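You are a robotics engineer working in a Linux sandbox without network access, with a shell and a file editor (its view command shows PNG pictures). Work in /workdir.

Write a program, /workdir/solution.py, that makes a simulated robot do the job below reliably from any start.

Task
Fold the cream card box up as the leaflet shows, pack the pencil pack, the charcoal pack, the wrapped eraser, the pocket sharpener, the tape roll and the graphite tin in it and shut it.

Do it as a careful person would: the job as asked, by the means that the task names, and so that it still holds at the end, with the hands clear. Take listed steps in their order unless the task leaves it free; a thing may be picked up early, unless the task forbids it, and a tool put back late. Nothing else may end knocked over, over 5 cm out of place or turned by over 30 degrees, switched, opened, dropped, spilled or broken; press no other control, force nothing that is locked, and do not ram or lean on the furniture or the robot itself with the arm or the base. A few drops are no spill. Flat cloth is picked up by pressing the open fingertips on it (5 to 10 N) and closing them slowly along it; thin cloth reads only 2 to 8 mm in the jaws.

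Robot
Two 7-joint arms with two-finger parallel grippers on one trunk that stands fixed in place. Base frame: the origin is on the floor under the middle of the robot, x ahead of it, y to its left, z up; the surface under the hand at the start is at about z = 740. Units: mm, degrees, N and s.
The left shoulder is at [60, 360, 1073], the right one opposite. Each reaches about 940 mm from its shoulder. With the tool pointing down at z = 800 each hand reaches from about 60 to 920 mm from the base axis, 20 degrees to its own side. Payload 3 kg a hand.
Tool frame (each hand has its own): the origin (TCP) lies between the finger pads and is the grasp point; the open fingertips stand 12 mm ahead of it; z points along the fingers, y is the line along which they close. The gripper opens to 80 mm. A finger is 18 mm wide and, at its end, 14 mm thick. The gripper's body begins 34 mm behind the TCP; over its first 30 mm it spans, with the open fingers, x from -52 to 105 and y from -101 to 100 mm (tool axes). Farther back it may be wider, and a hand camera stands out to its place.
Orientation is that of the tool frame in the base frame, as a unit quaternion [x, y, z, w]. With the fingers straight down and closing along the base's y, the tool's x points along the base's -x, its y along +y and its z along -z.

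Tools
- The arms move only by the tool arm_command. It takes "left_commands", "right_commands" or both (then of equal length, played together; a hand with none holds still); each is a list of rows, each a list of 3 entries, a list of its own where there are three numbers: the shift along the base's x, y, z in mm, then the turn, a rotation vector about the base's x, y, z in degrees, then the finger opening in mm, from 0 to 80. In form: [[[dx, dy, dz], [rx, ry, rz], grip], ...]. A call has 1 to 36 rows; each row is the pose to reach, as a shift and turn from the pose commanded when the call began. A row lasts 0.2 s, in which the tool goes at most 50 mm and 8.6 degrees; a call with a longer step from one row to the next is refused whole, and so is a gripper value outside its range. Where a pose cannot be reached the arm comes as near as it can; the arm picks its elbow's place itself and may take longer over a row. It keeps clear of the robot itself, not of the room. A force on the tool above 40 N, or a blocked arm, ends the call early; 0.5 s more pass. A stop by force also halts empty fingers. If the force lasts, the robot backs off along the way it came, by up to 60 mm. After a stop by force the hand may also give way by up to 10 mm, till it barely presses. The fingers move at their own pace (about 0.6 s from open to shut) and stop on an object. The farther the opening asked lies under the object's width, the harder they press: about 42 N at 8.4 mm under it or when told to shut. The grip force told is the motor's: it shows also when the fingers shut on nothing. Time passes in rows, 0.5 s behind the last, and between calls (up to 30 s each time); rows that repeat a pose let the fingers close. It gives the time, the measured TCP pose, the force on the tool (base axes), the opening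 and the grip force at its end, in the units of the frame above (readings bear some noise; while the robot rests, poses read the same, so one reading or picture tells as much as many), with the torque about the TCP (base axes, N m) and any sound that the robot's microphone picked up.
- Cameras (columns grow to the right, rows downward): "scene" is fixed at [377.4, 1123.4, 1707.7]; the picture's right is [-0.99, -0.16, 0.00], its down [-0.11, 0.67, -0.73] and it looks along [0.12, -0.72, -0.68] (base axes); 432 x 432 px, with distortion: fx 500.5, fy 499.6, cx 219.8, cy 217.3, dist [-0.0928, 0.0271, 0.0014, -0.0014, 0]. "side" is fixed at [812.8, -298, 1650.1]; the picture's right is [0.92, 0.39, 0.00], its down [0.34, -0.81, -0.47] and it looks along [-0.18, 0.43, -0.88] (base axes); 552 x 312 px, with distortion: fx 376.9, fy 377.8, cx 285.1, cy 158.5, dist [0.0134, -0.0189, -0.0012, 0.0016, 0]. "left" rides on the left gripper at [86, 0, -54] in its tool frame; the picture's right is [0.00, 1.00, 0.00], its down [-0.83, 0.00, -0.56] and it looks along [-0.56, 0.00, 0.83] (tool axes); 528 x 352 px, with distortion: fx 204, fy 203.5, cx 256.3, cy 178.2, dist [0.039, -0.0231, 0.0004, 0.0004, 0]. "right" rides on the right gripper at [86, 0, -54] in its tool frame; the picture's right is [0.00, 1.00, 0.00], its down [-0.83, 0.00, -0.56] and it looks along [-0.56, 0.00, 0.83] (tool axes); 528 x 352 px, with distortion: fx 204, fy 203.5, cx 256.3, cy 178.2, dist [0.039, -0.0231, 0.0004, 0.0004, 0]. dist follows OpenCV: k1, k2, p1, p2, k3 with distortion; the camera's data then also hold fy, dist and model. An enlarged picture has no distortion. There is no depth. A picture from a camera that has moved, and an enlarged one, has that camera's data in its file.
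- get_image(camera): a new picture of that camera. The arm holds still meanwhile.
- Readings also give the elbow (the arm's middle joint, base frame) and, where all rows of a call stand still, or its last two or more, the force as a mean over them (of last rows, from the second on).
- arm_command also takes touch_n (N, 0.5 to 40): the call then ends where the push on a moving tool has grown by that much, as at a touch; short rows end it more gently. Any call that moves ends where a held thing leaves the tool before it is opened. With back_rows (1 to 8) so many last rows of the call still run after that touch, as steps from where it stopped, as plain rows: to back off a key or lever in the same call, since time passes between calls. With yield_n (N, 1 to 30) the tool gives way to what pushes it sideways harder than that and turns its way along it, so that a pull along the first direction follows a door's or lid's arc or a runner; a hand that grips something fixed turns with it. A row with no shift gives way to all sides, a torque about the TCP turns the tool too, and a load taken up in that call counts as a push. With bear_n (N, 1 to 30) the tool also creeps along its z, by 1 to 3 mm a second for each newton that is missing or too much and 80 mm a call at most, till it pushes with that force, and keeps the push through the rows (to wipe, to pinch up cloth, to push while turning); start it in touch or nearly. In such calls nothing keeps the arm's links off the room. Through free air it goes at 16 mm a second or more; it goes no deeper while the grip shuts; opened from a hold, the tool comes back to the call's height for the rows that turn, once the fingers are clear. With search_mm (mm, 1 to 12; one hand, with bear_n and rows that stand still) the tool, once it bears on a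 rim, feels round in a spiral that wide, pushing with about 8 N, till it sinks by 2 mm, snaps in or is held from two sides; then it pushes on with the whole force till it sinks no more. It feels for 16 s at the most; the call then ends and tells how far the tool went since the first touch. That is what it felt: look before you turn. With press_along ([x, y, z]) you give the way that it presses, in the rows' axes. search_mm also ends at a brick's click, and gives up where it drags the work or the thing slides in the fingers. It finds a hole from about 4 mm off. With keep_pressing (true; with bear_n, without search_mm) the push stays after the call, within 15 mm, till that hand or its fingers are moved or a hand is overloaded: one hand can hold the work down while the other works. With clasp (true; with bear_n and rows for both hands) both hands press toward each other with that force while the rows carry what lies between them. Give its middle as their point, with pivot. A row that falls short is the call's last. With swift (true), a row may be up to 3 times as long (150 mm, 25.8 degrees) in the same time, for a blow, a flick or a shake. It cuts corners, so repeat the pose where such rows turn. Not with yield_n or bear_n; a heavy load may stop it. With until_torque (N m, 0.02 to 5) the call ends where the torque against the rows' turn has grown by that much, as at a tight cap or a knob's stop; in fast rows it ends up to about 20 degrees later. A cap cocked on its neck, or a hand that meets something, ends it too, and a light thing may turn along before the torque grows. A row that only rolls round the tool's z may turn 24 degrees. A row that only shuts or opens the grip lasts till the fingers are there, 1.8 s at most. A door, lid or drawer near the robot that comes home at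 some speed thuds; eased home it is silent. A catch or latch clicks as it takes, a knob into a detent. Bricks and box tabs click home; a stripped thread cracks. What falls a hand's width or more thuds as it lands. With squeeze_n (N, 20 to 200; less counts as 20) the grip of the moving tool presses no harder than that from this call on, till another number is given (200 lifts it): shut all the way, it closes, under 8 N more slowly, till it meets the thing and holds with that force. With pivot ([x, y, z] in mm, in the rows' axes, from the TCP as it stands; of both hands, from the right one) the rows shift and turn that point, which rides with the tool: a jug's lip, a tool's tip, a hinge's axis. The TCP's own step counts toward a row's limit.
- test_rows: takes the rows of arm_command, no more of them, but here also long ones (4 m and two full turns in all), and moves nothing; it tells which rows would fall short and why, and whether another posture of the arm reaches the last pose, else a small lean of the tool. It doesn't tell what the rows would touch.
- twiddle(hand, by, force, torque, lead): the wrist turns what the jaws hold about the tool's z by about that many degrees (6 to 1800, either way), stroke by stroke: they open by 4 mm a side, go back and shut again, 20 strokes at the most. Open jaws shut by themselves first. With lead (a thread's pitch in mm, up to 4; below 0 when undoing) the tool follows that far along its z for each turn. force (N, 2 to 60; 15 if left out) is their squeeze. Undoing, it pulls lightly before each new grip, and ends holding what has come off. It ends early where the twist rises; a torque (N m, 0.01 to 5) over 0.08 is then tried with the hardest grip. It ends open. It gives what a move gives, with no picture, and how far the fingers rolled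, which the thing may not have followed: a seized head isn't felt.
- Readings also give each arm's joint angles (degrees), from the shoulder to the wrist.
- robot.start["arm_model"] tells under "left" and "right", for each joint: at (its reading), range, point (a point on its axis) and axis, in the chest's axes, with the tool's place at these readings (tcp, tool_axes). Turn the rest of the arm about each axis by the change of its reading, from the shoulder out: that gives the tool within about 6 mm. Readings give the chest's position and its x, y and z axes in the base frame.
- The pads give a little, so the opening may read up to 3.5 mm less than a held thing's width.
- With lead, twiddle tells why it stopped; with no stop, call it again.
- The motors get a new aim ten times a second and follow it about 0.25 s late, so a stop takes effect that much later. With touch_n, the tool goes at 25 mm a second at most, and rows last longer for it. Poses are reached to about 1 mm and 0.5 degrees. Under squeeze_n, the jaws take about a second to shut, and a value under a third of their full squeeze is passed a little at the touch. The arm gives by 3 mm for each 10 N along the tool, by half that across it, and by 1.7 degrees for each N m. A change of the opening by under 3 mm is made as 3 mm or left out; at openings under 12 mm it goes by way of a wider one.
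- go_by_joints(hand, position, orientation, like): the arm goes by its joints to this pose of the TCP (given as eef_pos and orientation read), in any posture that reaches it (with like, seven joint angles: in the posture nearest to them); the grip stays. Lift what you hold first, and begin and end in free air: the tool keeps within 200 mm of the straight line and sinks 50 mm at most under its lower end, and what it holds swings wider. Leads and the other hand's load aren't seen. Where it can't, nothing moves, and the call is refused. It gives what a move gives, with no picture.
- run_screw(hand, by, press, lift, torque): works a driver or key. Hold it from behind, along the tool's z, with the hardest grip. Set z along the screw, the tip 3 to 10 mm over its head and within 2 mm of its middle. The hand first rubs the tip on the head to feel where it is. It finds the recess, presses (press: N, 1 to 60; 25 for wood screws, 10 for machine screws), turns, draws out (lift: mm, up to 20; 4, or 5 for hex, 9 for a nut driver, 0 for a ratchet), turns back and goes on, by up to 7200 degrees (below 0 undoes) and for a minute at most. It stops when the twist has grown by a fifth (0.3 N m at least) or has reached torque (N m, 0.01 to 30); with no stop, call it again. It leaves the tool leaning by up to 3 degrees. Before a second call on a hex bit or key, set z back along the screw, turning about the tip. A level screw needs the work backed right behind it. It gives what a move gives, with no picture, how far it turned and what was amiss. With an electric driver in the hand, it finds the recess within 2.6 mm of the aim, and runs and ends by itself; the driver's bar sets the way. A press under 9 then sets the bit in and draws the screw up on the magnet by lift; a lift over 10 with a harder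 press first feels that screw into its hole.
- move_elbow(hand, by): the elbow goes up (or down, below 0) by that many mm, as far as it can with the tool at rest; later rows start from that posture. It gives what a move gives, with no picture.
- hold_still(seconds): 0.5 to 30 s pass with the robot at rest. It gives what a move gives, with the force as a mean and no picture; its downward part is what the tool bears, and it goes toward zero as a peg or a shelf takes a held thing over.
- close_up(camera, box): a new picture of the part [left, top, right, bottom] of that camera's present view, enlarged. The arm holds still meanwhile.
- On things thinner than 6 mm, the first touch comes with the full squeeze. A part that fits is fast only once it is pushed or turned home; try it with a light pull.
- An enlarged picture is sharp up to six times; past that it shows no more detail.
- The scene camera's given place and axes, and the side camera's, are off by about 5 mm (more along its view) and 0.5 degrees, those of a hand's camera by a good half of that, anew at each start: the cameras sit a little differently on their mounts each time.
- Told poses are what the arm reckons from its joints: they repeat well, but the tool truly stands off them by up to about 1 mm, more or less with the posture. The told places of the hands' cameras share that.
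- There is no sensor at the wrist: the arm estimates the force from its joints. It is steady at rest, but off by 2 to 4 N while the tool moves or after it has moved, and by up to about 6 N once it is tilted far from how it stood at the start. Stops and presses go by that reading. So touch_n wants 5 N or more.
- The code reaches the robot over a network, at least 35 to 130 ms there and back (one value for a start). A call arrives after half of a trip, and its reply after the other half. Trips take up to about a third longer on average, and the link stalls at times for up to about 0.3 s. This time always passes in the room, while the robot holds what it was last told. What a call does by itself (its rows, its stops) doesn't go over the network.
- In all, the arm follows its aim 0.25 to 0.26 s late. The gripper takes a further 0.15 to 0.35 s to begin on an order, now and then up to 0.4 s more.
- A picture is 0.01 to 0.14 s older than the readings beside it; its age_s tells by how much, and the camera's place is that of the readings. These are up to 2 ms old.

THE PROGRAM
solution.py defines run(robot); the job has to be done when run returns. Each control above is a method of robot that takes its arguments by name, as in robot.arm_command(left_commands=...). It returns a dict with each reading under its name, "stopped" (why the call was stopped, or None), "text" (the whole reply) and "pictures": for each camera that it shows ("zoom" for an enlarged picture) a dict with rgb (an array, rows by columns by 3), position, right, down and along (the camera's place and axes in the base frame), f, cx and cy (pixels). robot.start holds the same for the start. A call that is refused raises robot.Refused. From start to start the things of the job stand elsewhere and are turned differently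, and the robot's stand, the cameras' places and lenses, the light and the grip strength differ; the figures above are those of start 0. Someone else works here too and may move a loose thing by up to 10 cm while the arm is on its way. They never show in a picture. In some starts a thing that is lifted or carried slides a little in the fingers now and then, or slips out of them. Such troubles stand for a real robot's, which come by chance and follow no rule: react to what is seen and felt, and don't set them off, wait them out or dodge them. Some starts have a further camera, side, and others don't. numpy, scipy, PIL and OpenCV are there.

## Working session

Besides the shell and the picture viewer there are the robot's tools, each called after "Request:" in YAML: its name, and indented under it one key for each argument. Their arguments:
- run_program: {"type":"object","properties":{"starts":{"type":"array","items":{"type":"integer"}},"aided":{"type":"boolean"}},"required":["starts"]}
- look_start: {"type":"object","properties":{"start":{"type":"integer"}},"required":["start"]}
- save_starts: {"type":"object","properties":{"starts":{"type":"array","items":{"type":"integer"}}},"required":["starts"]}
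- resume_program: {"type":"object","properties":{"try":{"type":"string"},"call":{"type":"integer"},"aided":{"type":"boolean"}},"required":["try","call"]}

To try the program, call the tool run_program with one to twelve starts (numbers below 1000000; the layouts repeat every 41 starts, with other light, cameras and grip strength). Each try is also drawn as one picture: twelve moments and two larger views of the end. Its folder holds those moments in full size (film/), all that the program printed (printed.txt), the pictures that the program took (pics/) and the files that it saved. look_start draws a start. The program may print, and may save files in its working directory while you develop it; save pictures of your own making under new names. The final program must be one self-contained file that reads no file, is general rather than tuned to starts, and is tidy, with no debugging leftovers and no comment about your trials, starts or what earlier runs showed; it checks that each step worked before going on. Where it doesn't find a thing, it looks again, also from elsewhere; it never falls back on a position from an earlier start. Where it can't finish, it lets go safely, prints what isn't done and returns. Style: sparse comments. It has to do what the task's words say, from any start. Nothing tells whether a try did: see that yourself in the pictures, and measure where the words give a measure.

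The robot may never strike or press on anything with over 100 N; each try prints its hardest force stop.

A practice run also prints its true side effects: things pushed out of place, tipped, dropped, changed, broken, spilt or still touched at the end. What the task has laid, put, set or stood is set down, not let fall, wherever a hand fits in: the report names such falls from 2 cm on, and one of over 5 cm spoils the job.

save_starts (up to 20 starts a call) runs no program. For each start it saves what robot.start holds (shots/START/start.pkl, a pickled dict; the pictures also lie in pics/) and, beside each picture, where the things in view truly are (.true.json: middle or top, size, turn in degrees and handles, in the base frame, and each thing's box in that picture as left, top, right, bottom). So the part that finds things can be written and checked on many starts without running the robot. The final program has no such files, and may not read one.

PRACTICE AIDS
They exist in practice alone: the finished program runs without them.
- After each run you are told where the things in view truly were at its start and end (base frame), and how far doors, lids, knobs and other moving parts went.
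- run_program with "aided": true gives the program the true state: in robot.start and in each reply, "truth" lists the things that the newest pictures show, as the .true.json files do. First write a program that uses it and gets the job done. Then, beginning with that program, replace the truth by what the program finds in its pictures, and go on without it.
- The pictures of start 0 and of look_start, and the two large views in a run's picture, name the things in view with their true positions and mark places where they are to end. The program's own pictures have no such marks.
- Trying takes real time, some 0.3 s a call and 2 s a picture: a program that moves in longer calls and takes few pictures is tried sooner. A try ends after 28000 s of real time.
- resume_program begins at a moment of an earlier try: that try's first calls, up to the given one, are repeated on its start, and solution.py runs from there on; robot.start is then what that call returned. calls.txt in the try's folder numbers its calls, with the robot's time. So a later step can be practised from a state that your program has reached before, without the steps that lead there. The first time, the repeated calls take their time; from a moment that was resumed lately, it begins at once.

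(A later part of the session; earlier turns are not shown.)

```bash
cd /workdir && cat exp/steps.py
```

```text
HAND={-1:'left',1:'right'}; SN={-1:'L',1:'R'}
FPTS={1:Hull(FING[0].v,0.7).s,-1:Hull(FING[1].v,0.7).s}
def meet(ang,panel,p,d,R,g,f,push=0):
    """slide the hand from p along d till finger f touches the panel"""
    M,t=panel_T(ang)[panel]; d=V(*d)/np.linalg.norm(d)
    q=(R.apply(FPTS[f]+V(0,f*g/2,0))+p-t)@M; e=d@M
    s=((0 if e[2]>0 else TH)-q[:,2])/e[2]; hit=q[:,:2]+s[:,None]*e[:2]
    eq=ConvexHull(np.array(PAN[panel][3])).equations
    ok=(hit@eq[:,:2].T+eq[:,2]).max(1)<0
    return V(*p)+d*(s[ok].min()+push)
def spot(ang,panel,x,y,z=0):
    M,t=panel_T(ang)[panel]; return M@V(x,y,z)+t
def mv(b,m,work=None,hold_=None,**kw):
    return b.move(**{HAND[m]:work,HAND[-m]:hold_},**kw)

def press(b,h,p,R,g,force,push=(0,0)):
    """set the fingertips on the card at p and press"""
    b.move(**{h:(V(*p)+V(0,0,14),R,g)},hold=2); f0=b.F(h)
    q=V(*p)+V(0,0,2.6-force/3.5)
    for i in range(3):
        b.move(**{h:(q,)},v=4,hold=2); f=b.F(h)-f0+V(*push,0)
        if abs(f[2]-force)<3 and np.hypot(*f[:2])<3: break
        q=q+V(f[0]/4,f[1]/4,(f[2]-force)/2.5)
    b.st('press')
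def lift(b,h,hinge,u,L,Rg,pre,top,t=2.5,need=5):
    """hinge: point on the hinge, u: outward unit vector"""
    tilt=Rot.from_rotvec(np.cross(V(0,0,1),u)*t,degrees=True); R=tilt*Rg
    P=lambda r,z:(V(*hinge)+u*r+V(0,0,z)-tilt.apply(u*40),R,80)
    b.move(**{h:P(L+8,12)},hold=2); f0=b.F(h)
    b.move(**{h:[P(L+6,2),P(L+3,-1)]},v=4,hold=2); b.st('table')
    r=L-pre/3.2
    for i in range(3):
        b.move(**{h:P(r,-1)},v=2,hold=2); f=(b.F(h)-f0)@u; b.st('pre')
        if f>pre-1.5: break
        r-=(pre-f)/2.5
    b.move(**{h:[P((r-k/7)*cos(top*k/10),-1+(r+1)*sin(top*k/10)) for k in range(1,11)]},v=4,hold=8); b.st('lifted')
    ok=(b.F(h)-f0)@u>need
    b.move(**{h:[P(L*cos(top/2)+2,L*sin(top)*.75),P(L+8,L*sin(top)*.7),P(L+10,L*sin(top)+30)]},v=10); b.st('rel')
    return ok
def side(b,m):
    out=90-90*m; S=SN[m]+'s'; w,h=HAND[m],HAND[-m]
    mv(b,m,((m*120,0,150),tool(270),80),((-55*m,0,150),tool(180-out,10),60)); b.pic(w)
    press(b,h,(-55*m,0,1.5),tool(180-out,10),60,30,(7*m,0))
    for i in range(3):
        if lift(b,w,(m*101.5,0,0),V(m,0,0),47,tool(270),15+2*i,46): break
    mv(b,m,[((m*175,0,70),tool(out),0),((m*170,0,30),tool(out,20))])
    R=tool(out,20); Z=lambda a: max(4,min(47*sin(a)-np.interp(a,(45,70),(10,14)),29))
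    Q=lambda a,push:(meet({S:a},S,V(m*200,0,Z(a)),(-m,0,0),R,0,1,push),R,0)
    mv(b,m,((m*166,0,4),R,0),v=8,hold=1)
    def O(a,push):
        ang={S:a}; n=panel_T(ang)[S][0][:,2]
        return (meet(ang,S,spot(ang,S,m*138,0)+R.apply(V(-9,0,0))*-1-25*n,n,R,0,1,push),R,0)
    mv(b,m,[Q(a,np.interp(a,(17,40),(0,1.5))) for a in range(17,105,6)]+[O(a,1.5) for a in (110,118,126,132)],v=5,hold=1); b.st('over')
    f0=b.F(w)
    for a in (138,144,149,153,TOP,TOP):
        lag=b.local(w,True)[0]-b.local(w)[0]
        mv(b,m,(O(a,0)[0]+lag,),v=3,hold=1); b.st(f'o{a}')
        if np.linalg.norm(b.F(w))>30: break
    mv(b,m,(None,),hold=20); b.st('held')
    mv(b,m,[O(a,-1) for a in (145,130,115,105)]+[Q(a,-1) for a in (95,85,72)]+[((m*140,0,70),)],v=8); b.st('rel')
    mv(b,m,((m*140,0,150),tool(270),80),((-55*m,0,150),))
TOP=155
def ear(b,m,e,top=152,hold=15,r=46,sa=90,a0=-30):
    """e=-1 front, +1 back"""
    S=SN[m]+'s'; E=SN[m]+('F' if e<0 else 'B'); h,o=HAND[-e],HAND[e]; fl=0
    def Q(a,g,up=0,sa=sa):
        M,t=panel_T({S:sa,E:a})[E]
        return (M@V(m*(128+up),e*(73.2+r),HZ)+t,Rot.from_matrix(M)*Ry(90*m)*tool(-90*e+180*fl),g)
    H=((35*m,200 if e<0 else -150,0.3),tool(180),80)
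    k=stage(b,**{h:both([Q(a0,40,100)]+[Q(a,40) for a in (a0,30,90,top)]),o:both([up(H),H])}); fl=k[h]
    press(b,o,H[0],H[1]*Rz(180*k[o]),80,22)
    b.move(**{h:Q(a0,40,0)},v=20)
    b.move(**{h:Q(a0,0,0)},hold=3); b.st('grip')
    b.move(**{h:[Q(a,0) for a in np.linspace(a0,top,24)[1:]]},w=8.5,hold=hold); b.st(f'{E}{top}')
    b.move(**{h:[Q(a,0) for a in (135,120,105,88)]},w=8.5,hold=1); b.st('back')
    b.move(**{h:Q(88,30)},hold=3); b.move(**{h:Q(88,30,100),o:(V(*H[0])+V(0,0,120),)},v=20); b.st('rel')

def wall_pose(m,g,up=0,sa=90,y=0,yaw=270):
    M,t=panel_T({SN[m]+'s':sa})[SN[m]+'s']
    return (M@V(m*(128+up),y,HZ)+t,Rot.from_matrix(M)*Ry(90*m)*tool(yaw),g)
def ears(b,m,**kw):
    out=90-90*m; h=HAND[-m]
    mv(b,m,((m*135,0,150),tool(270),80),wall_pose(-m,50,100)); b.pic(HAND[m]); b.q()
    b.move(**{h:wall_pose(-m,50)},v=20); b.move(**{h:wall_pose(-m,0)},hold=3); b.st('held')
    for e in (1,-1):
        if e<0: mv(b,m,((m*135,0,130),tool(out),40)); b.q()
        ear(b,m,e,**kw)
    mv(b,m,((m*135,0,150),tool(out)),wall_pose(-m,50),hold=2); b.move(**{h:wall_pose(-m,50,100)},v=25); b.st('ears'); b.q()

def front_path(x=28,g=42):
    R=tool(0); out=[]
    for a in range(12,91,6):
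        ang={'fw':a,'wt':7,'iw':7}; z=max(4,spot(ang,'iw',0,-174.5)[2]-13)
        out.append((ang,(meet(ang,'iw',V(x,-260,z),(0,1,0),R,g,-1,1),R,g)))
    for th in range(20,161,10):
        wt=min(th-min(11,th/3),97); ang={'fw':90,'wt':wt,'iw':th-wt}; n=panel_T(ang)['iw'][0][:,2]
        corner=spot(ang,'iw',x,-130.3-np.interp(th,(60,120),(31,37)))
        if th>100: g=min(g,round(corner[1]+79+np.interp(th,(110,150),(4,0))))
        k=np.interp(th,(60,90),(14,0))
        p=meet(ang,'iw',corner-V(0,g/2+k,0)-25*n,n,R,g,-1,1)
        out.append((ang,(p,R,g)))
    return out
HOLDF=((-34,85,5),Rx(3)*tool(180),80)
def front(b,X=28):
    stage(b,left=[[up(HOLDF,140),HOLDF]],right=[[((0,-150,150),tool(0),80),((0,-135,0),tool(0),80)]+[q for a,q in front_path(X)[::6]]]); b.pic('right')
    press(b,'left',(-34,85,2.8),HOLDF[1],80,28,(0,-6))
    for i in range(4):
        if lift(b,'right',(0,-76.5,0),V(0,-1,0),98,tool(0),12,60,need=2.5): break
    P=front_path(X)[1:]
    b.move(right=[((X,-220,110),tool(0),42),((X,-220,15),)],v=25,hold=1); b.st('low'); b.q()
    b.move(right=[q for a,q in P[:10]],v=8,hold=1); b.st('72'); P=P[10:]
    for i in range(0,len(P),2):
        b.move(right=[q for a,q in P[i:i+2]],v=5,hold=1); a=P[i:i+2][-1][0]; b.st(f"{a['fw']}/{a['wt']*2:.0f}")
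    b.move(right=((X,-73.2,21),None,14),v=3,hold=3); b.st('14')
    b.move(right=(None,None,0),hold=5); b.st('shut'); log(b.last['right_grip_width'])
    b.move(right=(None,None,40),hold=3); b.st('open')
    b.move(right=((X,-73,150),),left=((-34,85,150),),v=25); b.st('up')

def slide(b,h,x,y,yaw,v=20,w=5):
    """carry the gripped box to a new pose in the base frame"""
    p,R=b.local(h,True); y0=b.R.as_euler('zyx',degrees=True)[0]; d=b.R.inv().apply(V(x,y,740)-b.o); n=int(abs(yaw-y0)/5)+1
    b.move(**{h:[(d*k/n+Rz((yaw-y0)*k/n).apply(p),Rz((yaw-y0)*k/n)*R) for k in range(1,n+1)]},v=v,w=w,hold=1)
    b.o=V(x,y,740); b.R=Rz(yaw); b.st('slid'); b.q()

GOODS=[('pencil pack',28,17,(0,45,0),0),('charcoal pack',26,17,(0,45,17),0),('wrapped eraser',46,16,(-38,-40,0),90),
       ('pocket sharpener',40,20,(38,-38,0),90),('tape roll',46,18,(-38,2,0),90),('graphite tin',40,19,(38,4,0),90)]
def pack(b):
    for name,w,hh,(x,y,z),ax in GOODS:
        t=b.T[name]; p=b.R.inv().apply(V(*t['centre'][:2],745+6)-b.o); yaw=t['yaw']-b.R.as_euler('zyx',degrees=True)[0]+ax
        opts=[]
        for f in (0,180):
            for e in (0,180):
                A=(p,tool(yaw+f),w+14); B=(V(x,y,z+2.6+6),tool(ax+e),0); d=(ax+e-yaw-f+180)%360-180
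                opts.append([up(A,80),A,up(A,80),((p+B[0])/2+V(0,0,80),tool(yaw+f+d/2),0),up(B,75-z),B])
        P=opts[stage(b,right=opts)['right']]
        b.move(right=P[1],v=20,hold=1); b.move(right=(None,None,0),hold=5,squeeze_n=20); b.st('grip'); log(name,b.last['right_grip_width'])
        b.move(right=[(q[0],q[1]) for q in P[2:5]],v=30,hold=1); b.st('over')
        b.move(right=[up(P[5],10)],v=20); b.move(right=[up(P[5],-.5)],v=4,hold=1); b.st('down')
        b.move(right=(None,None,w+6),hold=3); b.move(right=(P[4][0],),v=20); b.pic('right')
        log('   at',b.R.inv().apply(V(*b.T[name]['centre'])-b.o),b.T[name]['yaw'])

def front_hold(t=0,g=0,z=25,x=0,yaw=0):
    e=V(0,-77.8,0); return (e+Rx(t).apply(V(x,-73.3,z)-e),Rx(t)*tool(yaw),g)
def scoop(a,lean=45,r=229,k=15):
    R=tool(270,-lean); E=V(0,76.5+r*cos(a),r*sin(a))
    return (E+R.apply(V(-9,0,k)),R,0)
def flap_pose(bw,lid,f,g,d=8,yaw=0):
    M,t=panel_T({'bw':bw,'lid':lid,'flap':f})['flap']
    return (M@V(0,266.8+d,HZ)+t,Rot.from_matrix(M)*Rx(-90)*tool(yaw),g)
def raise_lid(b):
    S=[scoop(a) for a in range(9,98,8)]; s0=(scoop(7)[0]+V(0,25,0),S[0][1],0)
    k=stage(b,right=both([front_hold(0,30,130),front_hold(0,30)]),left=[[up(s0,100),s0]+S]); y=180*k['right']
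    b.move(right=front_hold(0,30,yaw=y),left=s0,v=20); b.move(right=front_hold(0,0,yaw=y),hold=4,squeeze_n=200); b.st('pinch')
    b.move(right=front_hold(9,yaw=y),w=2,hold=2); b.st('tilt'); b.pic('left')
    b.move(left=[scoop(7),scoop(12),scoop(20)],v=8,hold=1); b.st('under')
    b.move(right=front_hold(0,yaw=y),w=2,hold=1); b.st('level')
    for a in (41,65,89,97):
        b.move(left=[scoop(x) for x in (a-16,a-8,a)][-(1 if a>90 else 3):],v=15,hold=1); b.st(f'a{a}')
    b.move(left=(None,),hold=15); b.pic('scene')
    b.move(left=[scoop(a) for a in range(89,36,-8)],v=20,hold=2); b.st('rest'); b.q()
def crease_flap(b,top=100):
    path=lambda y:[flap_pose(bw,lid,0,60,70,y),flap_pose(bw,lid,0,60,8,y),flap_pose(24,lid,50,0,8,y),flap_pose(24,lid,top,0,8,y)]
    p=b.local('left',True)[0]; b.move(left=[(p+V(0,25,-10),),(p+V(0,60,30),)],hold=3); b.pic('left'); b.st('free'); bw,lid=lid_state(b)
    y=180*stage(b,left=[path(0),path(180)])['left']
    b.move(left=flap_pose(bw,lid,0,60,8,y),v=15); b.move(left=(None,None,0),hold=4); b.st('pinch')
    for u in (.25,.5,.75,1):
        b.move(left=[flap_pose(bw+(24-bw)*min(1,2*w),lid,top*w,0,8,y) for w in np.linspace(u-.25,u,5)[1:]],v=15,w=7,hold=1); b.st(f'f{top*u}'); lid_state(b); log(b.last['left_grip_width'],b.last['left_torque'])
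    b.move(left=(None,),hold=15); b.q()
    b.move(left=[flap_pose(24+(bw-24)*w,lid,top*(1-.41*w),0,8,y) for w in np.linspace(0,1,8)[1:]],v=15,w=7,hold=1); b.st('back')
    b.move(left=(None,None,50),hold=3); b.move(left=flap_pose(bw,lid,top*.59,50,80,y),v=20); b.pic('left'); b.st('rel'); lid_state(b)

def lid_state(b):
    """true back wall and lid angles"""
    if 'lid' not in b.now:
        bw,lid=b.mem.get('lid',(38,0)); b.mem['lid']=(b.now.get('bw',bw),lid); log('     lid state (old)',b.mem['lid']); return b.mem['lid']
    c=b.R.inv().apply(V(*b.T['cream card box lid']['centre'])-b.o); lid=b.T['cream card box lid']['now']
    A=np.arange(-10,100,.2); bw=A[np.argmin([np.linalg.norm((spot({'bw':a,'lid':lid},'lid',0,195.2,HZ)-c)[1:]) for a in A])]
    log('     lid state',round(bw,1),lid); b.mem['lid']=(bw,lid); return bw,lid
def wing_pose(m,bw,lid,a,g,r=19,n=0,y=234,tilt=15):
    S=SN[m]+'w'; M,t=panel_T({'bw':bw,'lid':lid,S:a})[S]
    z=V(-m*cos(tilt),-sin(tilt),0); x=-V(-m*sin(tilt),cos(tilt),0)
    return (M@V(m*(96.8+r),y,HZ+n)+t,Rot.from_matrix(M@np.c_[x,np.cross(z,x),z]),g)
def wings(b,top=108):
    bw,lid=lid_state(b)
    P=lambda m,*a,**k: wing_pose(m,bw,lid,*a,**k)
    both_=lambda *a,**k: {HAND[m]:P(m,*a,**k) for m in (1,-1)}
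    stage(b,**{HAND[m]:[[P(m,20,70,90)]+[P(m,a,0) for a in (12,45,80,top)]+[P(m,0,0,-22)]] for m in (1,-1)}); b.q()
    b.pic('left'); b.pic('right')
    b.move(**both_(12,70),v=15); b.move(left=(None,None,0),right=(None,None,0),hold=4); b.st('pinch')
    for m in (1,-1):
        b.move(**{HAND[m]:[P(m,a,0) for a in np.linspace(12,top,13)[1:]]},w=8.5,hold=15); b.st('top'); b.q()
        b.move(**{HAND[m]:[P(m,a,0) for a in np.linspace(top,45 if m>0 else 60,9)[1:]]},w=8.5,hold=1); b.st('back')
    b.move(right=[P(1,a,0) for a in (52,60)],w=8.5)
    b.move(left=(None,None,40),right=(None,None,40),hold=3)
    b.move(**both_(60,40,65),v=15); b.st('free'); b.pic('left'); b.pic('right')
def fork(b,g=0):
    bw,lid=lid_state(b)
    both_=lambda *a,**k: {HAND[m]:wing_pose(m,bw,lid,*a,**k) for m in (1,-1)}
    b.move(**both_(30,44,65),v=20); b.move(**both_(0,44,35,n=4),v=20,hold=1); b.st('side'); b.pic('left')
    b.move(**both_(0,44,-5,n=4),v=5,hold=1); b.st('d5'); lid_state(b)
    b.move(**both_(0,26,-5,n=13),v=3,hold=3); b.st('26')
    b.move(**both_(0,26,-22,n=13),v=4,hold=1); b.st('d22')
    b.move(**both_(0,14,-22,n=13),hold=4,squeeze_n=20); b.st('14')
    b.move(**both_(0,g,-22,n=13),hold=18); b.st('shut'); log(b.last['left_grip_width'],b.last['right_grip_width']); b.pic('left')
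    b.move(**both_(0,26,-22,n=13),hold=3); b.move(**both_(0,26,40,n=13),v=10); b.pic('left'); b.pic('right'); b.st('out'); lid_state(b); b.pic('scene')
def shut(b,h,g,hold=4,**kw):
    b.strict=False
    for i in range(3):
        c=b.cmd[h]
        if not b.move(**{h:(None,None,g)},hold=hold,**kw)['stopped']: break
    b.strict=True
def wings2(b,top=108):
    bw,lid=lid_state(b)
    P=lambda m,*a,**k: wing_pose(m,bw,lid,*a,**k)
    for m in (1,-1):
        h=HAND[m]
        b.move(**{h:[P(m,a,0) for a in np.linspace(12,top,13)[1:]]},w=8.5,hold=8); b.st('top'); b.q()
        b.move(**{h:[P(m,a,0) for a in np.linspace(top,60,7)[1:]]},w=8.5,hold=1)
        b.move(**{h:(None,None,46)},hold=3)
        b.move(**{h:[P(m,60,46,60),P(m,30,46,60),P(m,0,46,40,n=4)]},v=15,hold=1); b.st('side'); b.pic(h)
        b.move(**{h:P(m,0,46,-12,n=4)},v=5,hold=1); b.st('d12')
        b.strict=False; b.move(**{h:P(m,0,26,-12,n=11)},v=3,hold=3); b.strict=True; b.st('26')
        b.move(**{h:P(m,0,26,-28,n=11)},v=4,hold=1); b.st('d28')
        shut(b,h,16); b.st('16'); b.move(**{h:P(m,0,16,-28,n=5)},v=3); b.st('n5')
        shut(b,h,0,hold=10); b.st('shut'); log(b.last[h+'_grip_width']); b.pic(h); lid_state(b)
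    b.move(left=(None,None,30),right=(None,None,30),hold=3); b.st('open')
    b.move(**{HAND[m]:[P(m,0,30,-15,n=10),P(m,0,30,45,n=10)] for m in (1,-1)},v=8); b.pic('left'); b.pic('right'); b.st('out'); lid_state(b); b.pic('scene')
def pusher(bw,lid,r,lean=65,g=0,push=0):
    """left fingertips on the lid's outer face, r from its hinge"""
    ang={'bw':bw,'lid':lid}; R=tool(270,-lean); n=panel_T(ang)['lid'][0][:,2]
    c=R.apply(V(9,0,0))*np.clip((180-lean-bw-lid)/10,-1,1)
    return (meet(ang,'lid',spot(ang,'lid',0,123.6+r)-c-40*n,n,R,g,1,push),R,g)
def tucker(th,f,r,lean=32,g=50,push=0):
    ang={'bw':90,'lid':th,'flap':f}; R=tool(90,-lean); n=panel_T(ang)['flap'][0][:,2]
    return (spot(ang,'flap',0,266.8+r)+push*n-R.apply(V(9,0,0)),R,g)
def stopper(d=0,lean=62,g=50,z=46):
    R=tool(90,-lean); return (V(0,-77.8-d,z)-R.apply(V(9,0,0)),R,g)
def settle(b,n=2,tol=.7,lim=12,**P):
    """correct for the arm's give"""
    for i in range(n):
        e={h:q[0]-b.local(h)[0] for h,q in P.items()}
        if max(np.linalg.norm(x) for x in e.values())<tol: break
        b.move(**{h:(b.local(h,True)[0]+e[h],) for h in P},v=3,hold=2)
def to_B(b,x=520,y=200,yaw=-15):
    b.move(left=up(b.local('left',True),150),right=up(b.local('right',True),150))
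    b.joints('left',V(450,520,1000),tool(180))
    k=stage(b,right=[[front_hold(0,30,150),front_hold(0,30)]]); b.pic('right'); b.frame()
    b.move(right=front_hold(0,30),v=20); b.move(right=(None,None,0),hold=4,squeeze_n=200); b.st('pinch')
    slide(b,'right',x,y,yaw)
    b.move(right=(None,None,30),hold=3); b.move(right=up(b.local('right',True),100),v=30); b.pic('right'); b.frame()
def close(b,r=52):
    bw=37
    P=[pusher(*a) for a in ((bw,0,132),(46,2,131),(55,3,130),(65,5,128),(75,6,125),(80,6,90),(86,6,65),(90,10,r),(90,20,r),(90,30,r),(90,40,r),(90,50,r),(90,60,r),(90,68,r))]
    p0=(P[0][0]+V(0,30,-10),*P[0][1:])
    stage(b,left=[[up(p0,100),p0]+P[::3]],right=[[up(stopper(15),80),stopper(),tucker(68,104,25)]]); b.q(); b.pic('scene')
    b.move(left=p0,right=stopper(15),v=20); b.move(left=P[0],right=stopper(0.5),v=8,hold=1); b.st('touch'); b.pic('right')
    for i,j in ((1,5),(5,8),(8,10),(10,12),(12,14)):
        b.move(left=P[i:j],v=10 if j<11 else 4,hold=1); b.st(f'p{j}')
    settle(b,left=P[-1]); b.pic('right'); b.st('68')
    t0=tucker(68,56,30)
    b.move(right=[stopper(30),(t0[0]+V(0,-22,-5),*t0[1:]),(t0[0]+V(0,-8,8),)],v=12); b.st('away'); b.pic('right')
    b.move(right=t0,v=5,hold=1); b.st('t56')
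    for f,rr,k in ((70,29,2),(85,28,4),(104,25,7)):
        b.move(right=tucker(68,f,rr,push=k),v=3,hold=2); b.st(f't{f}')
    b.pic('right')
    for th,f,rr in ((73,104,23),(78,100,19)):
        b.move(left=pusher(90,th,r,push=5),right=tucker(th,f,rr,push=7),v=3,hold=2); b.st(f'd{th}')
    b.move(right=(b.local('right',True)[0]+V(0,-25,10),),v=5,hold=1); b.st('off'); b.pic('right')
    top=lambda z:(V(0,-50,z),tool(90,-25),50)
    b.move(right=[up(b.local('right',True),35),top(100),top(84)],v=12); b.move(right=top(50),v=3,hold=8); b.st('press')
    b.move(right=top(150),left=up(b.local('left',True),100),v=15); b.pic('right'); b.st('free')
    b.r.hold_still(seconds=20); b.n+=1; b.pic('right'); b.pic('scene'); b.st('later')
def claw(th,yaw=0,d=(0,0),g=70,x=0):
    n=V(cos(th),sin(th)); lam=np.degrees(np.arccos((V(1.3,-6.9)@n-1.3)/g))-th
    return (V(x,77.8+d[0]-g/2*cos(lam),41.5+d[1]+g/2*sin(lam)),Rx(-lam)*tool(yaw),g)
def corner(y,z,lean=50,g=50):
    R=tool(90,-lean); return (V(0,y,z)-R.apply(V(9,0,0)),R,g)
def close2(b):
    p=b.local('left',True)[0]
    b.move(left=[(p+V(0,30,12),),(p+V(0,80,40),)],v=12,hold=1); b.st('rel'); lid_state(b)
    y=180*stage(b,left=[[claw(50,y,(70,60)),claw(50,y),claw(90,y)] for y in (0,180)])['left']; b.q(); b.pic('left'); b.st('staged')
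    b.move(left=[claw(50,y,(40,15)),claw(50,y,(15,0)),claw(50,y,(0,0))],v=8,hold=1); b.st('c50')
    b.move(left=[claw(a,y,(-1,0)) for a in (56,62,67)],v=4,w=3,hold=2); b.st('c67'); b.pic('right')
    b.move(right=[stopper(30),corner(-105,90),corner(-90,93)],v=12); b.st('away')
    for yy,z in ((-83,92),(-74,88),(-65,85),(-56,84)):
        b.move(right=corner(yy,z),v=3,hold=2); b.st(f't{yy}')
    b.pic('right')
    for th,z in ((73,75),(79,66)):
        b.move(left=claw(th,y,(-1,0)),right=corner(-57,z),v=3,w=2,hold=2); b.st(f'd{th}')
    b.move(right=corner(-90,70),v=5,hold=1); b.st('off'); b.pic('right')
    b.move(left=[claw(a,y,(-1,0)) for a in (85,91,95)],v=3,w=2,hold=2); b.st('c95')
    b.move(left=[claw(90,y,(10,10)),claw(90,y,(90,100))],v=15,hold=3); b.st('left up')
    top=lambda z:(V(0,-55,z),tool(90,-50),50)
    b.move(right=[corner(-90,90),top(80)],v=12); b.move(right=top(52),v=3,hold=8); b.st('press')
    b.move(right=top(150),v=15); b.pic('right'); b.st('free')
    b.r.hold_still(seconds=20); b.n+=1; b.pic('right'); b.pic('scene'); b.st('later')
```

```bash
cd /workdir; cat vt.py; cat mont.py
```

```text
import pickle,json,time,sys
for f in ('a_geo','b_see'): exec(open(f'prog/{f}.py').read())
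np.set_printoptions(precision=1,suppress=True,linewidth=200)
def mkview(st,h,pic=None):
    R=Rotation.from_quat(st[h+'_orientation']).as_matrix()
    return View(pic or st['pictures'][h],h,vec(*st[h+'_eef_pos'])+R@TIP,R,st[h+'_grip_width'],np.zeros(6))
def draw(box,v,k=2):
    im=cv2.resize((v.rgb-5).clip(0,255).astype(np.uint8)[...,::-1],None,fx=k,fy=k,interpolation=cv2.INTER_CUBIC)
    im[cv2.resize(v.free,None,fx=k,fy=k)==0]//=2
    e=Edges(box,v); o,s=e.search(2)
    for uv,a,b in zip(e.uv,o,s): cv2.circle(im,tuple((((uv+.5)*k-.5)*16).astype(int)),20,(0,160,0) if abs(a)<1.2 and b>.05 else (0,0,255),-1,cv2.LINE_AA,4)
    return im
if __name__=='__main__':
  ims=[]
  for s in range(40):
    st=pickle.load(open(f'shots/{s}/start.pkl','rb')); T=json.load(open(f'shots/{s}/pics/000_scene.true.json'))['things'][0]
    V=[mkview(st,h) for h in HANDS]; t=time.time()
    b=search_box(Box((550,120,0),740),V,264,np.arange(-180,180,5.))
    tr={h:np.zeros(6) for h in HANDS}; s0=support(b,V)
    b2=refine(b,V,trims=tr)
    print(s,T['name'][:5],b.place,(b.place-vec(*T['centre'][:2],T['yaw'])),np.round(s0),np.round(support(b2,V)),round(time.time()-t,1))
    if s in (0,5,17,37): ims.append(draw(b2,V[0],1.8))
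  cv2.imwrite('/tmp/m.png',np.vstack([np.hstack(ims[:2]),np.hstack(ims[2:])]))
import cv2,numpy as np,glob,sys
def mont(fs,cols,w,out='/tmp/m.png',label=True):
    ims=[]
    for f in fs:
        im=cv2.imread(f); h=int(w*im.shape[0]/im.shape[1]); im=cv2.resize(im,(w,h),interpolation=cv2.INTER_CUBIC if w>im.shape[1] else cv2.INTER_AREA)
        if label: cv2.putText(im,f.split('/')[-1][:-4],(4,16),0,0.5,(0,0,255),1,cv2.LINE_AA)
        ims.append(im)
    rows=[]
    for i in range(0,len(ims),cols):
        r=ims[i:i+cols]; H=max(x.shape[0] for x in r); row=np.zeros((H,w*cols,3),np.uint8)
        for j,x in enumerate(r): row[:x.shape[0],j*w:(j+1)*w]=x
        rows.append(row)
    cv2.imwrite(out,np.vstack(rows))
if __name__=='__main__':
    mont(sys.argv[3:],int(sys.argv[1]),int(sys.argv[2]))
```

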